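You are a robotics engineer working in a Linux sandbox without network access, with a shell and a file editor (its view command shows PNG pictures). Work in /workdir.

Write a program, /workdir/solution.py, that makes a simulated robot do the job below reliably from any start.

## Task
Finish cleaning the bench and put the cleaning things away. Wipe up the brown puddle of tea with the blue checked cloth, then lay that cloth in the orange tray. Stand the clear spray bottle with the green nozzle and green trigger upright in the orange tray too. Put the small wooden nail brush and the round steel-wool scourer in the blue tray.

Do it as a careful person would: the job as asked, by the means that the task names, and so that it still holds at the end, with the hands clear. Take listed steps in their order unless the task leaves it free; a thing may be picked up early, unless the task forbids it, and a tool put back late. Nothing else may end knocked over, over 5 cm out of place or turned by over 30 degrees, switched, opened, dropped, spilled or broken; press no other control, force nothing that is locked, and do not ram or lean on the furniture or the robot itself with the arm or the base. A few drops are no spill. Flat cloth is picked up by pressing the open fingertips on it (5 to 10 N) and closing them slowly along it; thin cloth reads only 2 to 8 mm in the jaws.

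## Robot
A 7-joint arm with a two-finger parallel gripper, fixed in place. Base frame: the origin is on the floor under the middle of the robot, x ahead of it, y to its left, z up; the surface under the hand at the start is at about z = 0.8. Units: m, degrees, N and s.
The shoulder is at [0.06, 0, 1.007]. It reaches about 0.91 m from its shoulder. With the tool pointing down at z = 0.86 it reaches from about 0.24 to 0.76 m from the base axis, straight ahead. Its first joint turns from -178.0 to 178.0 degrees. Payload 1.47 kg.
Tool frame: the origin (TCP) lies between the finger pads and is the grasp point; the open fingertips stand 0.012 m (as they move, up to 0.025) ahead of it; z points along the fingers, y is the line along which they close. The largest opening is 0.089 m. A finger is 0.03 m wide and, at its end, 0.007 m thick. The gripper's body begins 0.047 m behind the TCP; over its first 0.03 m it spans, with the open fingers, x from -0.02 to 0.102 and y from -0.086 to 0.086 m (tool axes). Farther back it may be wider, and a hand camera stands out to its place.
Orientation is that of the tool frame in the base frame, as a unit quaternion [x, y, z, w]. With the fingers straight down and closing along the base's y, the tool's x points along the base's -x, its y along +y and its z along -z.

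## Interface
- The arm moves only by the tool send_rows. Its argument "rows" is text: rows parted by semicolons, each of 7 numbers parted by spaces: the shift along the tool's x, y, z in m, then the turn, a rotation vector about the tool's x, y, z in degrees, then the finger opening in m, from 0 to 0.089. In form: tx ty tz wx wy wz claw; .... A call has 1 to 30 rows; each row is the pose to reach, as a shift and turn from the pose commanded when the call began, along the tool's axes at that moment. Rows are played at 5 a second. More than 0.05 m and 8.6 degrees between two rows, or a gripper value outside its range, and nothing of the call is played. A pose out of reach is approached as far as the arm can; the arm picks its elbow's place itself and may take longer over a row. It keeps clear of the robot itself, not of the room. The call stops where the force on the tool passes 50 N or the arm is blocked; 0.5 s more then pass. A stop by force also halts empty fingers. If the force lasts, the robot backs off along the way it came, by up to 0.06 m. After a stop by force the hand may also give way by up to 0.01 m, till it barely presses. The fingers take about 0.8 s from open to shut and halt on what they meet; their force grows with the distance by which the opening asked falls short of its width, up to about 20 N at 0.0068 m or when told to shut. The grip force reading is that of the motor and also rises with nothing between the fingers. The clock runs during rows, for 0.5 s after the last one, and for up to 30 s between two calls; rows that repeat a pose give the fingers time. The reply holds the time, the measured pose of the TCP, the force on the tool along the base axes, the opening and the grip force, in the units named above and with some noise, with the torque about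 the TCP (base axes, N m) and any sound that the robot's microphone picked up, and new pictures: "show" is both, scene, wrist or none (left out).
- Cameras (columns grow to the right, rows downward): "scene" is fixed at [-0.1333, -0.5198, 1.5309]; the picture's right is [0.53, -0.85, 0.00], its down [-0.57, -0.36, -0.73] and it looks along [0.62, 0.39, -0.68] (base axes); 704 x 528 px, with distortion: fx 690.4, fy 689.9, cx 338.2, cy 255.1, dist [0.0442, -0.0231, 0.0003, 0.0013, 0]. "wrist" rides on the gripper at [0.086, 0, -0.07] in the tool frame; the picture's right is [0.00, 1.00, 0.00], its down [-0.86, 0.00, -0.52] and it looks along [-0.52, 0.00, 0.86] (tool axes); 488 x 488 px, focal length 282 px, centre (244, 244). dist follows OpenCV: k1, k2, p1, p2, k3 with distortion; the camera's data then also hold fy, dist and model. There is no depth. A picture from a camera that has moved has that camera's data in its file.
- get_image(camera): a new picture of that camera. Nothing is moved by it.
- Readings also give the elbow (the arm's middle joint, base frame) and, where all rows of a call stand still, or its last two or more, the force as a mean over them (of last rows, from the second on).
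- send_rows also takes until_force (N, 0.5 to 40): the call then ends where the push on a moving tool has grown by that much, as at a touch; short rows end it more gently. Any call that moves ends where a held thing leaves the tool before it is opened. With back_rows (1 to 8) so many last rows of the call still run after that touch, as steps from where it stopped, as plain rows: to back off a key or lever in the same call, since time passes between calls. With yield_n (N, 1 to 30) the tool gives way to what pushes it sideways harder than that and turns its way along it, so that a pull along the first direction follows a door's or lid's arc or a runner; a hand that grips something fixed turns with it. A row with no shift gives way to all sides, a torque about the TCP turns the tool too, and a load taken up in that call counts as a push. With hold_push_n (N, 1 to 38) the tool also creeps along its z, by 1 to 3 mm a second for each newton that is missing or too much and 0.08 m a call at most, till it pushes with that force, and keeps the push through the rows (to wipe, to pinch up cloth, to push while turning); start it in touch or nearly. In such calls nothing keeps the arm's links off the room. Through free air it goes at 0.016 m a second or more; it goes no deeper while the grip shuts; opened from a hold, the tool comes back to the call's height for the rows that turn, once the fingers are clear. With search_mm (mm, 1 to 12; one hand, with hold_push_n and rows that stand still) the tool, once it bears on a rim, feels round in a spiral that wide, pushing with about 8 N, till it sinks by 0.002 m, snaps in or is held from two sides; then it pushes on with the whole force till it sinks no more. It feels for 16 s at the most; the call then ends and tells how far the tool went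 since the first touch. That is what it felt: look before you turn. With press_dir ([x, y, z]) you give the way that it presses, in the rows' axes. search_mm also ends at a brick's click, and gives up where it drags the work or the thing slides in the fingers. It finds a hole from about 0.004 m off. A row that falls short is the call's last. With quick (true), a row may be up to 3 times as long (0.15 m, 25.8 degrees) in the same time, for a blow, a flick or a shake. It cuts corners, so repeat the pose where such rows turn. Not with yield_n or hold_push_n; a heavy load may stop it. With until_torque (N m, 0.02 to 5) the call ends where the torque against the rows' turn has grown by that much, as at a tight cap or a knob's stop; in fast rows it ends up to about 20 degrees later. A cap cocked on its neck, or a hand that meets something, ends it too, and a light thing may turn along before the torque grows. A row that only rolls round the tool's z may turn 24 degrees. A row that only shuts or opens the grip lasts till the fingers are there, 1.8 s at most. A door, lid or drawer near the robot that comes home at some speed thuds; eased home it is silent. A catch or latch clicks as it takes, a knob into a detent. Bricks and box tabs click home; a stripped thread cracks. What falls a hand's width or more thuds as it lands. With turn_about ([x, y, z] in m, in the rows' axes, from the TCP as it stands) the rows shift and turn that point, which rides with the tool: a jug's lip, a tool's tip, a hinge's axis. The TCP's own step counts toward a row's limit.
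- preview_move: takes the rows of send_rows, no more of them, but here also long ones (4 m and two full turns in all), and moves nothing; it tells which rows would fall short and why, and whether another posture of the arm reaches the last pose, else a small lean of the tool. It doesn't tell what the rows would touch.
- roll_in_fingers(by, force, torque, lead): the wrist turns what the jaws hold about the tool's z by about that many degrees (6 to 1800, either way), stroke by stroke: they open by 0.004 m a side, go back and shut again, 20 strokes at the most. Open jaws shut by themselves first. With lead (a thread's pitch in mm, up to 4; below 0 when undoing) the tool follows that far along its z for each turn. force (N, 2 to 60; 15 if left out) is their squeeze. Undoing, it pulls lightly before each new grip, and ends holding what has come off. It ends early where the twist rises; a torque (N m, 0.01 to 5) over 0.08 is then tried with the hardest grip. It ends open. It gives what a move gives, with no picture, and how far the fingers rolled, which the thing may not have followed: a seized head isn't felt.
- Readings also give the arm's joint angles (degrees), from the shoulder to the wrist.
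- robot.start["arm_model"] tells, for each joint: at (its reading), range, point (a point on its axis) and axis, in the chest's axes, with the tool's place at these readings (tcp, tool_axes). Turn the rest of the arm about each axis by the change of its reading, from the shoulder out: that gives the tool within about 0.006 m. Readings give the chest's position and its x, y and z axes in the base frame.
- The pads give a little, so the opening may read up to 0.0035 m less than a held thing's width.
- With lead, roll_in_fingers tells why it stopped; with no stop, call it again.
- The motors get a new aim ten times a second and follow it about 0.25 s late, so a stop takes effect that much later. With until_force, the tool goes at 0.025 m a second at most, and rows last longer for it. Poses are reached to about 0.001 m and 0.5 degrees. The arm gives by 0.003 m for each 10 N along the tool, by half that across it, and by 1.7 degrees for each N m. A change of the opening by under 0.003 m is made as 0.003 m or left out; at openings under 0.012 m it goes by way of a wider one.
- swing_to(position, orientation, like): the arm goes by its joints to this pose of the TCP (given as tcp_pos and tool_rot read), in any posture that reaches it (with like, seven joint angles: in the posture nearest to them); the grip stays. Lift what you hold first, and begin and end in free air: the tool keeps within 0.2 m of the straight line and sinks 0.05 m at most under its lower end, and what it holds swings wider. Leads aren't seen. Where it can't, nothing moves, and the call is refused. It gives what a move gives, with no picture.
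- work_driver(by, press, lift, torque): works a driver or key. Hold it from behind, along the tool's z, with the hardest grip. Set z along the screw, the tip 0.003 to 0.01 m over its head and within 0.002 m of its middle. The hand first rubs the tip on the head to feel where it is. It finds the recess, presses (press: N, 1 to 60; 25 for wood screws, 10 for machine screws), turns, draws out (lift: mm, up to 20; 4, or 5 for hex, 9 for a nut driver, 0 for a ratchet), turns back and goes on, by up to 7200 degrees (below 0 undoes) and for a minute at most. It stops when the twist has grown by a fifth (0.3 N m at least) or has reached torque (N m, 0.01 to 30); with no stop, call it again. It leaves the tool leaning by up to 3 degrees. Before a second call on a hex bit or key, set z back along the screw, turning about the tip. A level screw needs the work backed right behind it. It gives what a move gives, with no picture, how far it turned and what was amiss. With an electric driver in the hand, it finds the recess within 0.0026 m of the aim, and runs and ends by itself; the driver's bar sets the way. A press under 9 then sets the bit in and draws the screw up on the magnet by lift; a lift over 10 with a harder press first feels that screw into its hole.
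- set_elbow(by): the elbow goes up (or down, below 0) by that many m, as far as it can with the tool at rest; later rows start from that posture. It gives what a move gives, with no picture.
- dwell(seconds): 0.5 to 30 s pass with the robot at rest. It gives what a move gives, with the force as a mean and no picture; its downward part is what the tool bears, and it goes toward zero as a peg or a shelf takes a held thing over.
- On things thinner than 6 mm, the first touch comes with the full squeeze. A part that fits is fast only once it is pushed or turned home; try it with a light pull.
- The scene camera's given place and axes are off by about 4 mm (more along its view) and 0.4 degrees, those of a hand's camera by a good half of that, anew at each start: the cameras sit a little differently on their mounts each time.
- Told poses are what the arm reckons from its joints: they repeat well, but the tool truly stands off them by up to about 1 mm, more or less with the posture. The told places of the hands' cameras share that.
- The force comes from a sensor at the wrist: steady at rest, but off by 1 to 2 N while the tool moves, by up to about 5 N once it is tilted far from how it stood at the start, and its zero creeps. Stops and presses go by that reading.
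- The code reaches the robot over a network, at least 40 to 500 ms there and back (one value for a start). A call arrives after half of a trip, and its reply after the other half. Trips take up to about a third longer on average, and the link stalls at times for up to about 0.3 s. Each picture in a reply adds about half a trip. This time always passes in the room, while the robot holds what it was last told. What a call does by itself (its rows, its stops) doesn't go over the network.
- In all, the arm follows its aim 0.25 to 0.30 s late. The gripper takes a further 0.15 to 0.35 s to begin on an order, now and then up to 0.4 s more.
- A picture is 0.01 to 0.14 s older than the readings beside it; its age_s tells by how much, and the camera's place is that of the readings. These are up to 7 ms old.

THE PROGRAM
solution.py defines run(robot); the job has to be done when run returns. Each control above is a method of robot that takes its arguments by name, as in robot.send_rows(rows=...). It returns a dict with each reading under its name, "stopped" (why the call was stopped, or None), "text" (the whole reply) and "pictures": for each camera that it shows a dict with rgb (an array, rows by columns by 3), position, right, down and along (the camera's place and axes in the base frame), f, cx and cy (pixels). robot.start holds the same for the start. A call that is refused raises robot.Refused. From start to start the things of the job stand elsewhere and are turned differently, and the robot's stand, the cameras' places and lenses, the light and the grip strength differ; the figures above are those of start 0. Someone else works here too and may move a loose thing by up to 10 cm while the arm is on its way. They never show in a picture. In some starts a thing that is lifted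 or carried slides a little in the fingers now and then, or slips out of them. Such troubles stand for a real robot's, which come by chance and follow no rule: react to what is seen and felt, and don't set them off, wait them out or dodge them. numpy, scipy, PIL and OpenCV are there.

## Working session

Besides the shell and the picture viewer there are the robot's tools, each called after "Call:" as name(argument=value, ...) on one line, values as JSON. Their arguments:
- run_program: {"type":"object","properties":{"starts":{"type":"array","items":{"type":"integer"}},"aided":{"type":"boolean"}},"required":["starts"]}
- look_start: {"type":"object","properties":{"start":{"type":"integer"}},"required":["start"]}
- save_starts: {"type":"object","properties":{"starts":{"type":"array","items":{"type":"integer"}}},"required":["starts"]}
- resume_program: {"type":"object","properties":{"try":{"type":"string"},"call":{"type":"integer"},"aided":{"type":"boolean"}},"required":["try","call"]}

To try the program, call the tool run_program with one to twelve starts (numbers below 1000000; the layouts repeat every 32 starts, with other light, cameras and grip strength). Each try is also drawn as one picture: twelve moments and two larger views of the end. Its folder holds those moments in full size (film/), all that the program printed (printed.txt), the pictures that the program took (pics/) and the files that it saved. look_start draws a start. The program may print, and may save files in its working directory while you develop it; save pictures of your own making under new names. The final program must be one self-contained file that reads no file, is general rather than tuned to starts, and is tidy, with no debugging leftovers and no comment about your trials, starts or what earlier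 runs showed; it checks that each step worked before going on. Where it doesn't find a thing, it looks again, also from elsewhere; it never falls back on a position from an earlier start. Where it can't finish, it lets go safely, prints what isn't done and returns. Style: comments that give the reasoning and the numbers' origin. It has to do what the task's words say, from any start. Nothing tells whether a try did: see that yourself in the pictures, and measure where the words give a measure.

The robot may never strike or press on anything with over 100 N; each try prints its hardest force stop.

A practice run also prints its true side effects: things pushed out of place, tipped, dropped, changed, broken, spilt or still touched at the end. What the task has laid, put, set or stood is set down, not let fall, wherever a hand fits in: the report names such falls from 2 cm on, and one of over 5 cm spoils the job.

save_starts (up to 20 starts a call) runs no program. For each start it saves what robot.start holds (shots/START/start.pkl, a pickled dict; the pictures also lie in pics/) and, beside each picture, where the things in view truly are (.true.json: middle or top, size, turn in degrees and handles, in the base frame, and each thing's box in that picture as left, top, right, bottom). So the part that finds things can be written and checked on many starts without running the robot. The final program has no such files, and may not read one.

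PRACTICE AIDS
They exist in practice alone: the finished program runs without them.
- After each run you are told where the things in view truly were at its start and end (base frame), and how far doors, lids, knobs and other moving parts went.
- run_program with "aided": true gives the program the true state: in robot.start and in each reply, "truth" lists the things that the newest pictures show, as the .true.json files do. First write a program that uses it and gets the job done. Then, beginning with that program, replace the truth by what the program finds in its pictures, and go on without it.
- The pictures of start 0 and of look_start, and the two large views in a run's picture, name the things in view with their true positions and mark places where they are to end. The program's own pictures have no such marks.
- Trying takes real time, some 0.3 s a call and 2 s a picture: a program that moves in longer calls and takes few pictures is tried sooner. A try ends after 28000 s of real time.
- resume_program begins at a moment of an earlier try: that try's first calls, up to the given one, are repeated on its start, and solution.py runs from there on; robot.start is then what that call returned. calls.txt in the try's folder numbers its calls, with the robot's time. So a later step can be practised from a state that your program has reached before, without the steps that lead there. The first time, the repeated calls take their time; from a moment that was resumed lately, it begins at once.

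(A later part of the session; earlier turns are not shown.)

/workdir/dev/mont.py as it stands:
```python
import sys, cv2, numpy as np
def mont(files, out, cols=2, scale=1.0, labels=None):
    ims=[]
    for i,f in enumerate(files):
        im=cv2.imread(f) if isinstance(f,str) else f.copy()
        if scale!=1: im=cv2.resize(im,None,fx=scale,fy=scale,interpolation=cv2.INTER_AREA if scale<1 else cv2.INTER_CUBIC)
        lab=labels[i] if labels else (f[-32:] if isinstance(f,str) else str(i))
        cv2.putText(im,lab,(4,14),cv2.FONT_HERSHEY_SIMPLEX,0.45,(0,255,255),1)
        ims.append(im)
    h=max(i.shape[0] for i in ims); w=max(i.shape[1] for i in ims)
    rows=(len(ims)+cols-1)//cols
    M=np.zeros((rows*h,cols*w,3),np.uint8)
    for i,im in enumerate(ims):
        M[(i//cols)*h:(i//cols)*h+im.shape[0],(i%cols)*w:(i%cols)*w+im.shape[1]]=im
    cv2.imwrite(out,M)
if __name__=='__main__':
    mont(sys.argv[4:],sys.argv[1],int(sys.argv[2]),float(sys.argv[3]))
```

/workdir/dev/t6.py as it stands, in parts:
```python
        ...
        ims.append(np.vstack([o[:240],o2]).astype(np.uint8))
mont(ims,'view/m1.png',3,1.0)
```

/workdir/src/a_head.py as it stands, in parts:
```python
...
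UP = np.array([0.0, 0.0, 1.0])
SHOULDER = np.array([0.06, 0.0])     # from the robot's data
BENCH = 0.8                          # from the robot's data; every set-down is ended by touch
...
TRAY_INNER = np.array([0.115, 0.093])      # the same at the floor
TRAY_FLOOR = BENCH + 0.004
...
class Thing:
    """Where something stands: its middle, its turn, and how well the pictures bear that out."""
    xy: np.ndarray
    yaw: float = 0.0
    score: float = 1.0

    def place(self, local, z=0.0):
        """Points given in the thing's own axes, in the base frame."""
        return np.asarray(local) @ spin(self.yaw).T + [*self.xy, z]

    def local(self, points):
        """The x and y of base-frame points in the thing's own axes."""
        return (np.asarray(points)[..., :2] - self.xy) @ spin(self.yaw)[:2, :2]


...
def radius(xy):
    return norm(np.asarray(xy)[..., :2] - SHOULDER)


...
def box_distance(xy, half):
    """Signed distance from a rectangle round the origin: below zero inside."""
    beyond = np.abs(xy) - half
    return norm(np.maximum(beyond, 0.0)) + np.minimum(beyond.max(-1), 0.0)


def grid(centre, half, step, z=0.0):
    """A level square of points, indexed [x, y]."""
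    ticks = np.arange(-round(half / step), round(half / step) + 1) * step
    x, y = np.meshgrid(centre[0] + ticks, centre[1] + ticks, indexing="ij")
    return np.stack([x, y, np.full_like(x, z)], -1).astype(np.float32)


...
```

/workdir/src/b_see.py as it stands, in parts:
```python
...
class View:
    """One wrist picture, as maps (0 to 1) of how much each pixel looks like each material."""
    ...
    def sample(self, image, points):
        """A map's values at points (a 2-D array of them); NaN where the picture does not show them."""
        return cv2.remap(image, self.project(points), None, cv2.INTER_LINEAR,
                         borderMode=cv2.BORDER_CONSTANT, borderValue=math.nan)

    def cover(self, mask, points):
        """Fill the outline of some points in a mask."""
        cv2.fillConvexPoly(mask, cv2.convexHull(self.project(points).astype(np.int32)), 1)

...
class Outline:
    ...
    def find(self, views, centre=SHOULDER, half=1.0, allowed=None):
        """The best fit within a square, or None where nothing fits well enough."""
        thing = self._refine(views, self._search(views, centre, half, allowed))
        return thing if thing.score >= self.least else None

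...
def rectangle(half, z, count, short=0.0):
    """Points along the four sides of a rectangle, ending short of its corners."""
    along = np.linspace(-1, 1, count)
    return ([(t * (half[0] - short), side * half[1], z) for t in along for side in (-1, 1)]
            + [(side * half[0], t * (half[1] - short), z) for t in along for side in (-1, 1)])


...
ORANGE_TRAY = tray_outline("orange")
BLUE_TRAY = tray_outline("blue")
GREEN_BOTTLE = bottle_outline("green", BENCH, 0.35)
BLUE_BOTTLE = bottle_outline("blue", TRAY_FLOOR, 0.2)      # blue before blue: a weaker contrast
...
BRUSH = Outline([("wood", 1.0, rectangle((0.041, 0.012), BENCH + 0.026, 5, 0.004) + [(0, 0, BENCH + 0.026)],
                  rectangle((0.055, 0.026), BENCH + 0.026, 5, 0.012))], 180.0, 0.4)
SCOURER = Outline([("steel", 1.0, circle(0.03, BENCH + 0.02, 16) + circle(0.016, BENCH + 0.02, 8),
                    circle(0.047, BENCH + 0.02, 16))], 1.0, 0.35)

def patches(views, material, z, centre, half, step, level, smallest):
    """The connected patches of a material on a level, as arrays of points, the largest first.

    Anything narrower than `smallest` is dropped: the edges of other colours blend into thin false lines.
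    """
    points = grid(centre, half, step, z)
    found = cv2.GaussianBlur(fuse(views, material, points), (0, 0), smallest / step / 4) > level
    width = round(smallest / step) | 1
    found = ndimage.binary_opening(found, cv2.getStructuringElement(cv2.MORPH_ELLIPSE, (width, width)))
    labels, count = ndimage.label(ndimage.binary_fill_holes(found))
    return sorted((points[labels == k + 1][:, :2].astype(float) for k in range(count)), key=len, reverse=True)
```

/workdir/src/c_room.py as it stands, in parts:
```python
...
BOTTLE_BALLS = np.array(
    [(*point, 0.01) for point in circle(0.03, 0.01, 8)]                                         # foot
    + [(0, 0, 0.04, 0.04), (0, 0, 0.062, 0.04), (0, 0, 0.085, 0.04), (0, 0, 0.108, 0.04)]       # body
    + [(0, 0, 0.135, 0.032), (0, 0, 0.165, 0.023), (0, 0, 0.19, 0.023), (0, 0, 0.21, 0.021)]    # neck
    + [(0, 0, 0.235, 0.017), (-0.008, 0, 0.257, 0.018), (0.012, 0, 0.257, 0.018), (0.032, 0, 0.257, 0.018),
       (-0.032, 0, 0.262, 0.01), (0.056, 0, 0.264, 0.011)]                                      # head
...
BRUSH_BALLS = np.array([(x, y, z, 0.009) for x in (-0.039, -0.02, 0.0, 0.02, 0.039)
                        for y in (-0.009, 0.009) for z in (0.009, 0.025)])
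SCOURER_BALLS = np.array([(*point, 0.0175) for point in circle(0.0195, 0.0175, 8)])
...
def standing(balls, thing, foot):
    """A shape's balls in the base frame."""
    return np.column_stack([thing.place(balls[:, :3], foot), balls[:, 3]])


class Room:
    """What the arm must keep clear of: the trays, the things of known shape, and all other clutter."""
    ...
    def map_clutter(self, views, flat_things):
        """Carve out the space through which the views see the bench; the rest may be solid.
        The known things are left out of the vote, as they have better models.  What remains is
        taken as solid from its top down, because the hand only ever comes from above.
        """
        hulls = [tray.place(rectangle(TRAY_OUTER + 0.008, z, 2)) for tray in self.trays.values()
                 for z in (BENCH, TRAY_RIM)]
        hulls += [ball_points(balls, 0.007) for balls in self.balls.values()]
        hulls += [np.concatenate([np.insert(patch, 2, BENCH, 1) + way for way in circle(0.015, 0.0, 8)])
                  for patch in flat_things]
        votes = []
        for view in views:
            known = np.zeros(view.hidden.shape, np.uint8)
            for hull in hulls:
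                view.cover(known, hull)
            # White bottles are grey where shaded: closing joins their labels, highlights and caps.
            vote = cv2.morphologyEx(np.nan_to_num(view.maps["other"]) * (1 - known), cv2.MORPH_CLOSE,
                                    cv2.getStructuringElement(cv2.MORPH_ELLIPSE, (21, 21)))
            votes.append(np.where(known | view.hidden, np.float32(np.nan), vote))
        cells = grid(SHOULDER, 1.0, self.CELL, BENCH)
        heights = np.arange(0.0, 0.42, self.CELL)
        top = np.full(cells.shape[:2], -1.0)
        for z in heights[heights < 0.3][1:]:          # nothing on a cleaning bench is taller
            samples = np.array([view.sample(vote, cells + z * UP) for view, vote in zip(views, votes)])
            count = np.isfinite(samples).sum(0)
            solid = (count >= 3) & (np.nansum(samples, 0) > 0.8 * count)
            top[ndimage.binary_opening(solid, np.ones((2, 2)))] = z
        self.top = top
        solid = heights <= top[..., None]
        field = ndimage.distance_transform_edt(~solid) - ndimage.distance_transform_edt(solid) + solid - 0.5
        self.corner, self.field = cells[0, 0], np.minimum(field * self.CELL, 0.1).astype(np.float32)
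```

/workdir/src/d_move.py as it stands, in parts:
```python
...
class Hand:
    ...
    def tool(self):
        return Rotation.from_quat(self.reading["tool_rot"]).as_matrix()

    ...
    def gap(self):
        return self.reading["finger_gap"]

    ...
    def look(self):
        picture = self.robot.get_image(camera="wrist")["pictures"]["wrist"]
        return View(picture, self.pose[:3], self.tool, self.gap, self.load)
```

Call:
run_program(starts=[3,21,28,8,7,19], aided=true)

```text
start 3: the program ran to its end; ended at 30 s after 31 calls; force stops 0; side effects: none; picture: runs/008_start3/film.png
truly, at the start (base frame, m): checked cloth middle [0.417, -0.279, 0.803], its own corners [[0.484, -0.341, 0.805], [0.487, -0.337, 0.806], [0.469, -0.339, 0.809], [0.468, -0.334, 0.808]], 26% lying open; tray top [0.442, 0.214, 0.804], turned -94.0 degrees; green-topped spray bottle middle [0.4, -0.46, 0.907], turned -90.0 degrees; nail brush middle [0.616, -0.468, 0.817], turned 75.0 degrees; tray top [0.802, -0.054, 0.804], turned 178.0 degrees; steel scourer middle [0.762, -0.373, 0.817], turned -86.0 degrees; green nozzle middle [0.4, -0.406, 1.064], turned to 0.0 degrees (shut 0.0, open 90.0); checked cloth middle [0.449, 0.16, 0.807], its own corners [[0.511, 0.094, 0.81], [0.514, 0.097, 0.81], [0.497, 0.096, 0.813], [0.496, 0.101, 0.813]], 27% lying open; green trigger middle [0.4, -0.406, 1.028], turned to -0.0 degrees (shut 0.0, open 30.0); plastic tray middle [0.442, 0.214, 0.826], turned -94.0 degrees; spray head middle [0.4, -0.458, 0.941], turned -90.0 degrees
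truly, at the end (base frame, m): checked cloth middle [0.417, -0.279, 0.803], its own corners [[0.484, -0.341, 0.805], [0.487, -0.337, 0.806], [0.469, -0.339, 0.809], [0.468, -0.334, 0.808]], 26% lying open; tray top [0.442, 0.214, 0.804], turned -94.0 degrees; green-topped spray bottle middle [0.4, -0.46, 0.907], turned -90.0 degrees; nail brush middle [0.616, -0.468, 0.817], turned 75.0 degrees; tray top [0.802, -0.054, 0.804], turned 178.0 degrees; steel scourer middle [0.762, -0.373, 0.817], turned -86.0 degrees; green nozzle middle [0.4, -0.406, 1.064], turned to 0.0 degrees (shut 0.0, open 90.0); spray head middle [0.4, -0.458, 0.941], turned -90.0 degrees; green trigger middle [0.4, -0.406, 1.028], turned to -0.0 degrees (shut 0.0, open 30.0)
truly, parts that move: green nozzle turns from 0 (shut) to 90 (open) degrees: 0 at the start, 0 to 0 on the way, 0 at the end; green trigger turns from 0 (shut) to 30 (open) degrees: -0 at the start, -0 to -0 on the way, -0 at the end; blue nozzle turns from 0 (shut) to 90 (open) degrees: 0 at the start, 0 to 0 on the way, 0 at the end; blue trigger turns from 0 (shut) to 30 (open) degrees: -0 at the start, -0 to -0 on the way, -0 at the end; kitchen cleaner trigger turns from 0 (shut) to 20 (open) degrees: -0 at the start, -0 to -0 on the way, -0 at the end

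start 21: the program ran to its end; ended at 42 s after 31 calls; force stops 0; side effects: none; picture: runs/008_start21/film.png
truly, at the start (base frame, m): checked cloth middle [0.421, 0.169, 0.803], its own corners [[0.512, 0.172, 0.805], [0.512, 0.177, 0.806], [0.501, 0.163, 0.809], [0.496, 0.166, 0.808]], 26% lying open; tray top [0.172, 0.503, 0.804], turned -138.0 degrees; green-topped spray bottle middle [0.537, 0.029, 0.907], turned -45.0 degrees; nail brush middle [0.433, 0.364, 0.817], turned -164.0 degrees; tray top [0.534, 0.594, 0.804], turned 34.0 degrees; steel scourer middle [0.665, 0.075, 0.817], turned -45.0 degrees; green nozzle middle [0.499, 0.066, 1.064], turned to 0.0 degrees (shut 0.0, open 90.0); green trigger middle [0.499, 0.067, 1.028], turned to -0.0 degrees (shut 0.0, open 30.0); spray head middle [0.536, 0.03, 0.941], turned -45.0 degrees; blue nozzle middle [0.431, 0.545, 1.068], turned to 0.0 degrees (shut 0.0, open 90.0); blue trigger middle [0.431, 0.544, 1.032], turned to -0.0 degrees (shut 0.0, open 30.0); spray head middle [0.477, 0.569, 0.945], turned 27.0 degrees
truly, at the end (base frame, m): checked cloth middle [0.421, 0.169, 0.803], its own corners [[0.512, 0.172, 0.805], [0.512, 0.177, 0.806], [0.501, 0.163, 0.809], [0.496, 0.166, 0.808]], 26% lying open; tray top [0.172, 0.503, 0.804], turned -138.0 degrees; green-topped spray bottle middle [0.537, 0.029, 0.907], turned -45.0 degrees; nail brush middle [0.433, 0.364, 0.817], turned -164.0 degrees; tray top [0.534, 0.594, 0.804], turned 34.0 degrees; steel scourer middle [0.665, 0.075, 0.817], turned -45.0 degrees; spray head middle [0.536, 0.03, 0.941], turned -45.0 degrees; green nozzle middle [0.499, 0.066, 1.064], turned to 0.0 degrees (shut 0.0, open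 90.0); green trigger middle [0.499, 0.067, 1.028], turned to -0.0 degrees (shut 0.0, open 30.0)
truly, parts that move: green nozzle turns from 0 (shut) to 90 (open) degrees: 0 at the start, 0 to 0 on the way, 0 at the end; green trigger turns from 0 (shut) to 30 (open) degrees: -0 at the start, -0 to -0 on the way, -0 at the end; blue nozzle turns from 0 (shut) to 90 (open) degrees: 0 at the start, 0 to 0 on the way, 0 at the end; blue trigger turns from 0 (shut) to 30 (open) degrees: -0 at the start, -0 to -0 on the way, -0 at the end; kitchen cleaner trigger turns from 0 (shut) to 20 (open) degrees: -0 at the start, -0 to -0 on the way, -0 at the end

start 28: the program ran to its end; ended at 37 s after 31 calls; force stops 0; side effects: none; picture: runs/008_start28/film.png
truly, at the start (base frame, m): checked cloth middle [0.317, -0.229, 0.803], its own corners [[0.384, -0.291, 0.805], [0.387, -0.287, 0.806], [0.369, -0.289, 0.809], [0.368, -0.284, 0.808]], 26% lying open; tray top [0.28, 0.255, 0.804], turned 74.0 degrees; green-topped spray bottle middle [0.3, -0.41, 0.907], turned -90.0 degrees; nail brush middle [0.454, -0.201, 0.817], turned -86.0 degrees; tray top [0.735, -0.006, 0.804], turned -4.0 degrees; steel scourer middle [0.418, -0.416, 0.817], turned 40.0 degrees; blue trigger middle [0.623, 0.018, 1.032], turned to -0.0 degrees (shut 0.0, open 30.0); blue nozzle middle [0.623, 0.018, 1.068], turned to 0.0 degrees (shut 0.0, open 90.0); spray head middle [0.674, 0.009, 0.945], turned -11.0 degrees; blue-topped spray bottle middle [0.676, 0.008, 0.911], turned -11.0 degrees; plastic tray middle [0.28, 0.255, 0.826], turned 74.0 degrees; green trigger middle [0.3, -0.355, 1.028], turned to -0.0 degrees (shut 0.0, open 30.0); green nozzle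 middle [0.3, -0.356, 1.064], turned to 0.0 degrees (shut 0.0, open 90.0); checked cloth middle [0.285, 0.31, 0.807], its own corners [[0.238, 0.387, 0.809], [0.235, 0.385, 0.81], [0.252, 0.382, 0.813], [0.252, 0.377, 0.813]], 27% lying open; measuring jug middle [0.675, 0.25, 0.872], turned 110.0 degrees; sponge middle [0.64, -0.21, 0.816]
truly, at the end (base frame, m): checked cloth middle [0.317, -0.229, 0.803], its own corners [[0.384, -0.291, 0.805], [0.387, -0.287, 0.806], [0.369, -0.289, 0.809], [0.368, -0.284, 0.808]], 26% lying open; tray top [0.28, 0.255, 0.804], turned 74.0 degrees; green-topped spray bottle middle [0.3, -0.41, 0.907], turned -90.0 degrees; nail brush middle [0.454, -0.201, 0.817], turned -86.0 degrees; tray top [0.735, -0.006, 0.804], turned -4.0 degrees; steel scourer middle [0.418, -0.416, 0.817], turned 40.0 degrees; spray head middle [0.3, -0.408, 0.941], turned -90.0 degrees; green nozzle middle [0.3, -0.356, 1.064], turned to 0.0 degrees (shut 0.0, open 90.0); green trigger middle [0.3, -0.355, 1.028], turned to -0.0 degrees (shut 0.0, open 30.0)
truly, parts that move: blue trigger turns from 0 (shut) to 30 (open) degrees: -0 at the start, -0 to -0 on the way, -0 at the end; blue nozzle turns from 0 (shut) to 90 (open) degrees: 0 at the start, 0 to 0 on the way, 0 at the end; green trigger turns from 0 (shut) to 30 (open) degrees: -0 at the start, -0 to -0 on the way, -0 at the end; green nozzle turns from 0 (shut) to 90 (open) degrees: 0 at the start, 0 to 0 on the way, 0 at the end; kitchen cleaner trigger turns from 0 (shut) to 20 (open) degrees: -0 at the start, -0 to -0 on the way, -0 at the end; soap dispenser pump slides from 0 (shut) to 13 (open) mm: -0 at the start, -0 to -0 on the way, -0 at the end

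start 8: the program ran to its end; ended at 38 s after 31 calls; force stops 0; side effects: none; picture: runs/008_start8/film.png
truly, at the start (base frame, m): checked cloth middle [0.367, -0.229, 0.803], its own corners [[0.434, -0.291, 0.805], [0.437, -0.287, 0.806], [0.419, -0.289, 0.809], [0.418, -0.284, 0.808]], 26% lying open; tray top [0.355, 0.214, 0.804], turned -88.0 degrees; green-topped spray bottle middle [0.35, -0.41, 0.907], turned -90.0 degrees; nail brush middle [0.602, -0.155, 0.817], turned -74.0 degrees; tray top [0.76, 0.01, 0.804], turned -90.0 degrees; steel scourer middle [0.653, -0.388, 0.817], turned 13.0 degrees; checked cloth middle [0.367, 0.16, 0.807], its own corners [[0.435, 0.101, 0.809], [0.438, 0.104, 0.81], [0.42, 0.101, 0.813], [0.419, 0.106, 0.813]], 27% lying open; plastic tray middle [0.355, 0.214, 0.826], turned -88.0 degrees; spray head middle [0.771, 0.072, 0.945], turned -97.0 degrees; blue trigger middle [0.778, 0.124, 1.032], turned to -0.0 degrees (shut 0.0, open 30.0); measuring jug middle [0.725, 0.25, 0.872], turned 110.0 degrees; blue-topped spray bottle middle [0.771, 0.069, 0.911], turned -97.0 degrees
truly, at the end (base frame, m): checked cloth middle [0.367, -0.229, 0.803], its own corners [[0.434, -0.291, 0.805], [0.437, -0.287, 0.806], [0.419, -0.289, 0.809], [0.418, -0.284, 0.808]], 26% lying open; tray top [0.355, 0.214, 0.804], turned -88.0 degrees; green-topped spray bottle middle [0.35, -0.41, 0.907], turned -90.0 degrees; nail brush middle [0.602, -0.155, 0.817], turned -74.0 degrees; tray top [0.76, 0.01, 0.804], turned -90.0 degrees; steel scourer middle [0.653, -0.388, 0.817], turned 13.0 degrees; green nozzle middle [0.35, -0.356, 1.064], turned to 0.0 degrees (shut 0.0, open 90.0); spray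 head middle [0.35, -0.408, 0.941], turned -90.0 degrees; green trigger middle [0.35, -0.355, 1.028], turned to -0.0 degrees (shut 0.0, open 30.0)
truly, parts that move: blue trigger turns from 0 (shut) to 30 (open) degrees: -0 at the start, -0 to -0 on the way, -0 at the end; green nozzle turns from 0 (shut) to 90 (open) degrees: 0 at the start, 0 to 0 on the way, 0 at the end; green trigger turns from 0 (shut) to 30 (open) degrees: -0 at the start, -0 to -0 on the way, -0 at the end; blue nozzle turns from 0 (shut) to 90 (open) degrees: 0 at the start, 0 to 0 on the way, 0 at the end; kitchen cleaner trigger turns from 0 (shut) to 20 (open) degrees: -0 at the start, -0 to -0 on the way, -0 at the end; soap dispenser pump slides from 0 (shut) to 13 (open) mm: -0 at the start, -0 to -0 on the way, -0 at the end

start 7: the program ran to its end; ended at 34 s after 31 calls; force stops 0; side effects: none; picture: runs/008_start7/film.png
truly, at the start (base frame, m): checked cloth middle [0.367, -0.229, 0.803], its own corners [[0.434, -0.291, 0.805], [0.437, -0.287, 0.806], [0.419, -0.289, 0.809], [0.418, -0.284, 0.808]], 26% lying open; tray top [0.47, 0.212, 0.804], turned -169.0 degrees; green-topped spray bottle middle [0.35, -0.41, 0.907], turned -90.0 degrees; nail brush middle [0.57, -0.329, 0.817], turned -50.0 degrees; tray top [0.76, 0.01, 0.804], turned -90.0 degrees; steel scourer middle [0.724, -0.344, 0.817], turned -177.0 degrees; green nozzle middle [0.35, -0.356, 1.064], turned to 0.0 degrees (shut 0.0, open 90.0); green trigger middle [0.35, -0.355, 1.028], turned to -0.0 degrees (shut 0.0, open 30.0); spray head middle [0.35, -0.408, 0.941], turned -90.0 degrees
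truly, at the end (base frame, m): checked cloth middle [0.367, -0.229, 0.803], its own corners [[0.434, -0.291, 0.805], [0.437, -0.287, 0.806], [0.419, -0.289, 0.809], [0.418, -0.284, 0.808]], 26% lying open; tray top [0.47, 0.212, 0.804], turned -169.0 degrees; green-topped spray bottle middle [0.35, -0.41, 0.907], turned -90.0 degrees; nail brush middle [0.57, -0.329, 0.817], turned -50.0 degrees; tray top [0.76, 0.01, 0.804], turned -90.0 degrees; steel scourer middle [0.724, -0.344, 0.817], turned -177.0 degrees; spray head middle [0.35, -0.408, 0.941], turned -90.0 degrees; green nozzle middle [0.35, -0.356, 1.064], turned to 0.0 degrees (shut 0.0, open 90.0); green trigger middle [0.35, -0.355, 1.028], turned to -0.0 degrees (shut 0.0, open 30.0)
truly, parts that move: green nozzle turns from 0 (shut) to 90 (open) degrees: 0 at the start, 0 to 0 on the way, 0 at the end; green trigger turns from 0 (shut) to 30 (open) degrees: -0 at the start, -0 to -0 on the way, -0 at the end; blue nozzle turns from 0 (shut) to 90 (open) degrees: 0 at the start, 0 to 0 on the way, 0 at the end; blue trigger turns from 0 (shut) to 30 (open) degrees: -0 at the start, -0 to -0 on the way, -0 at the end; kitchen cleaner trigger turns from 0 (shut) to 20 (open) degrees: -0 at the start, -0 to -0 on the way, -0 at the end; soap dispenser pump slides from 0 (shut) to 13 (open) mm: -0 at the start, -0 to -0 on the way, -0 at the end

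start 19: the program ran to its end; ended at 36 s after 31 calls; force stops 0; side effects: none; picture: runs/008_start19/film.png
truly, at the start (base frame, m): checked cloth middle [0.417, -0.179, 0.803], its own corners [[0.484, -0.241, 0.805], [0.487, -0.237, 0.806], [0.469, -0.239, 0.809], [0.468, -0.234, 0.808]], 26% lying open; tray top [0.43, 0.323, 0.804], turned -89.0 degrees; green-topped spray bottle middle [0.4, -0.36, 0.907], turned -90.0 degrees; nail brush middle [0.497, -0.302, 0.817], turned 83.0 degrees; tray top [0.81, 0.06, 0.804], turned -90.0 degrees; steel scourer middle [0.629, -0.079, 0.817], turned -59.0 degrees; green nozzle middle [0.4, -0.306, 1.064], turned to 0.0 degrees (shut 0.0, open 90.0); green trigger middle [0.4, -0.306, 1.028], turned to -0.0 degrees (shut 0.0, open 30.0); spray head middle [0.4, -0.358, 0.941], turned -90.0 degrees; sponge middle [0.74, -0.16, 0.816]; kitchen cleaner trigger middle [0.867, -0.236, 1.025], turned to -0.0 degrees (shut 0.0, open 20.0); scrubbing brush middle [0.757, -0.47, 0.842], turned -10.0 degrees; kitchen cleaner middle [0.88, -0.27, 0.935], turned -70.0 degrees
truly, at the end (base frame, m): checked cloth middle [0.417, -0.179, 0.803], its own corners [[0.484, -0.241, 0.805], [0.487, -0.237, 0.806], [0.469, -0.239, 0.809], [0.468, -0.234, 0.808]], 26% lying open; tray top [0.43, 0.323, 0.804], turned -89.0 degrees; green-topped spray bottle middle [0.4, -0.36, 0.907], turned -90.0 degrees; nail brush middle [0.497, -0.302, 0.817], turned 83.0 degrees; tray top [0.81, 0.06, 0.804], turned -90.0 degrees; steel scourer middle [0.629, -0.079, 0.817], turned -59.0 degrees; green nozzle middle [0.4, -0.306, 1.064], turned to 0.0 degrees (shut 0.0, open 90.0); spray head middle [0.4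, -0.358, 0.941], turned -90.0 degrees; green trigger middle [0.4, -0.306, 1.028], turned to -0.0 degrees (shut 0.0, open 30.0); kitchen cleaner trigger middle [0.867, -0.236, 1.025], turned to -0.0 degrees (shut 0.0, open 20.0)
truly, parts that move: green nozzle turns from 0 (shut) to 90 (open) degrees: 0 at the start, 0 to 0 on the way, 0 at the end; green trigger turns from 0 (shut) to 30 (open) degrees: -0 at the start, -0 to -0 on the way, -0 at the end; kitchen cleaner trigger turns from 0 (shut) to 20 (open) degrees: -0 at the start, -0 to -0 on the way, -0 at the end; blue nozzle turns from 0 (shut) to 90 (open) degrees: 0 at the start, 0 to 0 on the way, 0 at the end; blue trigger turns from 0 (shut) to 30 (open) degrees: -0 at the start, -0 to -0 on the way, -0 at the end
```

```bash
cd /workdir; cat src/a_head.py src/b_see.py src/c_room.py src/d_move.py > dev/see.py; head -8 runs/008_start21/log.txt; tail -3 runs/008_start21/log.txt; cat > dev/t5.py <<'E'
import sys,warnings; sys.path.insert(0,'dev'); warnings.simplefilter('ignore')
from see import *
import pickle,glob,time
from mont import mont
np.set_printoptions(precision=3,suppress=True,linewidth=200)
def load(run):
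    V=[];T={}; C=pickle.load(open(run+'/calls.pkl','rb'))
    for name,kw,r in C:
        if name!='get_image' or kw['camera']!='wrist': continue
        d=r['pictures']['wrist']; rd=r['reading']
        V.append(View(d,np.array(rd['tcp_pos']),Rotation.from_quat(rd['tool_rot']).as_matrix(),rd['finger_gap'])); V[-1].rgb=d['rgb']
        for t in r.get('truth',[]):
            k=t['name']
            if k=='tray': k='orange' if np.hypot(*t['top'][:2])<0.65 else 'blue'; t['centre']=t['top']
            T[k]=t
    return V,T,C
def topview(V,G):
    S=np.array([[v.sample(np.where(v.hidden,np.nan,v.rgb[...,k]).astype(np.float32),G) for k in (2,1,0)] for v in V])
    return np.nan_to_num(np.nanmedian(S,0)).transpose(1,2,0).astype(np.uint8)
if __name__=='__main__':
  ims=[]
  for st in sys.argv[1:]:
    V,T,_=load('runs/008_start'+st); V=V[:10]; t0=time.time()
    room=Room(); room.trays={'o':ORANGE_TRAY.find(V),'b':BLUE_TRAY.find(V)}; bt=room.trays['b']
    room.balls={'g':standing(BOTTLE_BALLS,GREEN_BOTTLE.find(V),BENCH),'br':standing(BRUSH_BALLS,BRUSH.find(V),BENCH),'s':standing(SCOURER_BALLS,SCOURER.find(V),BENCH)}
    bb=BLUE_BOTTLE.find(V,bt.xy,0.12,lambda p:box_distance(bt.local(p),TRAY_INNER)<-0.03)
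    if bb: room.balls['bb']=standing(BOTTLE_BALLS,bb,TRAY_FLOOR)
    C=patches(V,'checks',BENCH+0.008,SHOULDER,1.0,0.003,0.35,0.03); P=patches(V,'tea',BENCH,SHOULDER,1.0,0.002,0.4,0.008)
    room.map_clutter(V,C[:1]+P[:1])
    G=grid((0.5,0.05),0.72,0.002,BENCH+0.02); top=topview(V,G)
    ij=np.clip(np.round((G[...,:2]-room.corner[:2])/room.CELL).astype(int),0,len(room.top)-1); H=room.top[ij[...,0],ij[...,1]]
    col=cv2.applyColorMap(np.clip(H/0.3*255,0,255).astype(np.uint8),cv2.COLORMAP_JET); o=top.copy(); o[H>0]=col[H>0]
    for k in ('kitchen cleaner','sponge','measuring jug','scrubbing brush','funnel'):
        if k in T and 'size' in T[k]:
            t=T[k]; p=Thing(np.array(t['centre'][:2]),t['yaw']).place(rectangle(np.array(t['size'])/2,0,2))
            cv2.polylines(o,[cv2.convexHull(((p[:,:2]-G[0,0,:2])/0.002)[:,::-1].astype(np.int32))],True,(255,255,255))
    ims+=[np.ascontiguousarray(o[::-1,::-1][80:520])]
  mont(ims,'view/m1.png',2,1.0)
E
python dev/t5.py 3 28 8 7 19 21
```

```text
1 send_rows 4  t 1.5 p [0.3633, 0.1473, 1.2201] F [0.4, -0.4, -0.1] gap 0.0887 q [71, -24, -30, 94, -12, 107, -140]  
2 swing_to   t 5.2 p [0.3111, -0.2576, 1.2997] F [-1.2, -0.3, -1.4] gap 0.0887 q [-44, -32, -1, 100, -1, 84, 0]  
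3 send_rows 2  t 6.5 p [0.3113, -0.2578, 1.2999] F [-1.3, -0.4, -1.2] gap 0.0887 q [-44, -32, -1, 100, -1, 84, 0]  
4 image wrist
5 swing_to   t 8.6 p [0.4114, -0.0791, 1.2997] F [-0.8, -0.5, -0.3] gap 0.0887 q [-12, -32, 0, 100, 0, 84, 0]  
6 send_rows 2  t 9.8 p [0.4111, -0.0794, 1.3006] F [-1.0, -0.4, -0.7] gap 0.0887 q [-12, -32, 0, 101, 0, 84, 0]  
7 image wrist
8 swing_to   t 12.0 p [0.3977, 0.1252, 1.3001] F [-0.4, -0.3, -0.3] gap 0.0887 q [20, -32, 0, 100, 0, 84, 0]  
30 send_rows 2  t 41.3 p [0.6042, -0.1328, 1.2503] F [-1.6, -0.4, -1.1] gap 0.0887 q [10, -12, -21, 101, -7, 48, 5]  
31 image wrist
real 23
```

View /workdir/view/m1.png

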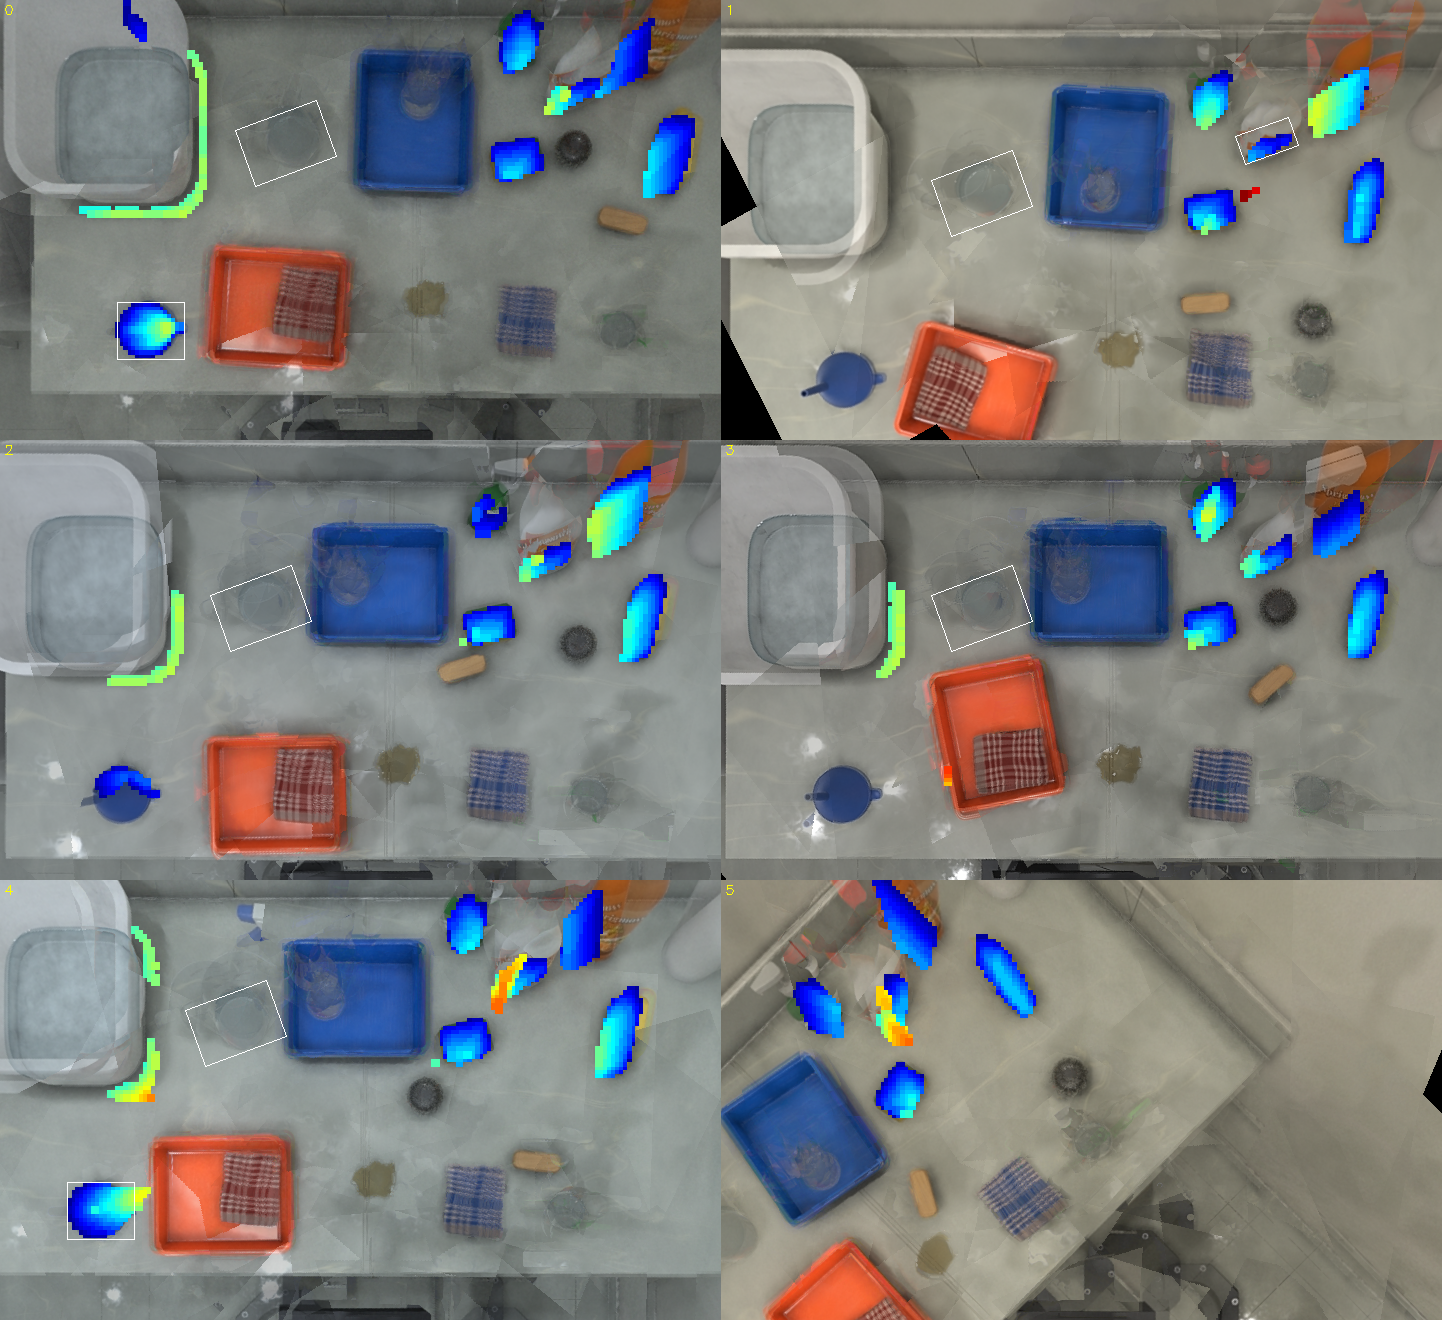

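```bash
cd /workdir; python - <<'E'
s=open('src/c_room.py').read()
a=s.index('        votes = []'); b=s.index('        self.top = top')
s=s[:a]+'''        low_votes, high_votes = [], []
        for view in views:
            known = np.zeros(view.hidden.shape, np.uint8)
            for hull in hulls:
                view.cover(known, hull)
            # White bottles are grey where shaded: closing joins their labels, highlights and caps.
            vote = cv2.morphologyEx(np.nan_to_num(view.maps["other"]) * (1 - known), cv2.MORPH_CLOSE, disc(21))
            # A known thing may hide something low behind it.  Thin high parts need slack to be hit at all.
            low_votes.append(np.where(known | view.hidden, np.float32(np.nan), vote))
            high_votes.append(np.where(view.hidden, np.float32(np.nan), cv2.dilate(vote, disc(9))))
        cells = grid(SHOULDER, 1.0, self.CELL, BENCH)
        heights = np.arange(0.0, 0.42, self.CELL)
        top = np.full(cells.shape[:2], -1.0)
        for z in heights[heights < 0.29][1:]:         # the tallest bottles measure 0.275 m
            votes = low_votes if z < 0.06 else high_votes if z > 0.12 else map(np.fmax, low_votes, [0 * v for v in high_votes])
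            samples = np.array([view.sample(vote, cells + z * UP) for view, vote in zip(views, votes)])
            count = np.isfinite(samples).sum(0)
            solid = (count >= 3) & (np.nansum(samples, 0) > 0.76 * count)
            top[ndimage.binary_opening(solid, np.ones((2, 2)))] = z
        top[radius(cells) < 0.15] = -1.0              # the robot's own column
'''+s[b:]
open('src/c_room.py','w').write(s)
s=open('src/b_see.py').read()
s=s.replace('''    width = round(smallest / step) | 1
    found = ndimage.binary_opening(found, cv2.getStructuringElement(cv2.MORPH_ELLIPSE, (width, width)))
''','''    found = ndimage.binary_opening(found, disc(round(smallest / step) | 1))
''')
s=s.replace('''def patches(''','''def disc(width):
    return cv2.getStructuringElement(cv2.MORPH_ELLIPSE, (width, width))


def patches(''')
open('src/b_see.py','w').write(s)
E
cat src/a_head.py src/b_see.py src/c_room.py src/d_move.py > dev/see.py; python dev/t5.py 3 28 8 7 19 21
```

```text
(no output)
```

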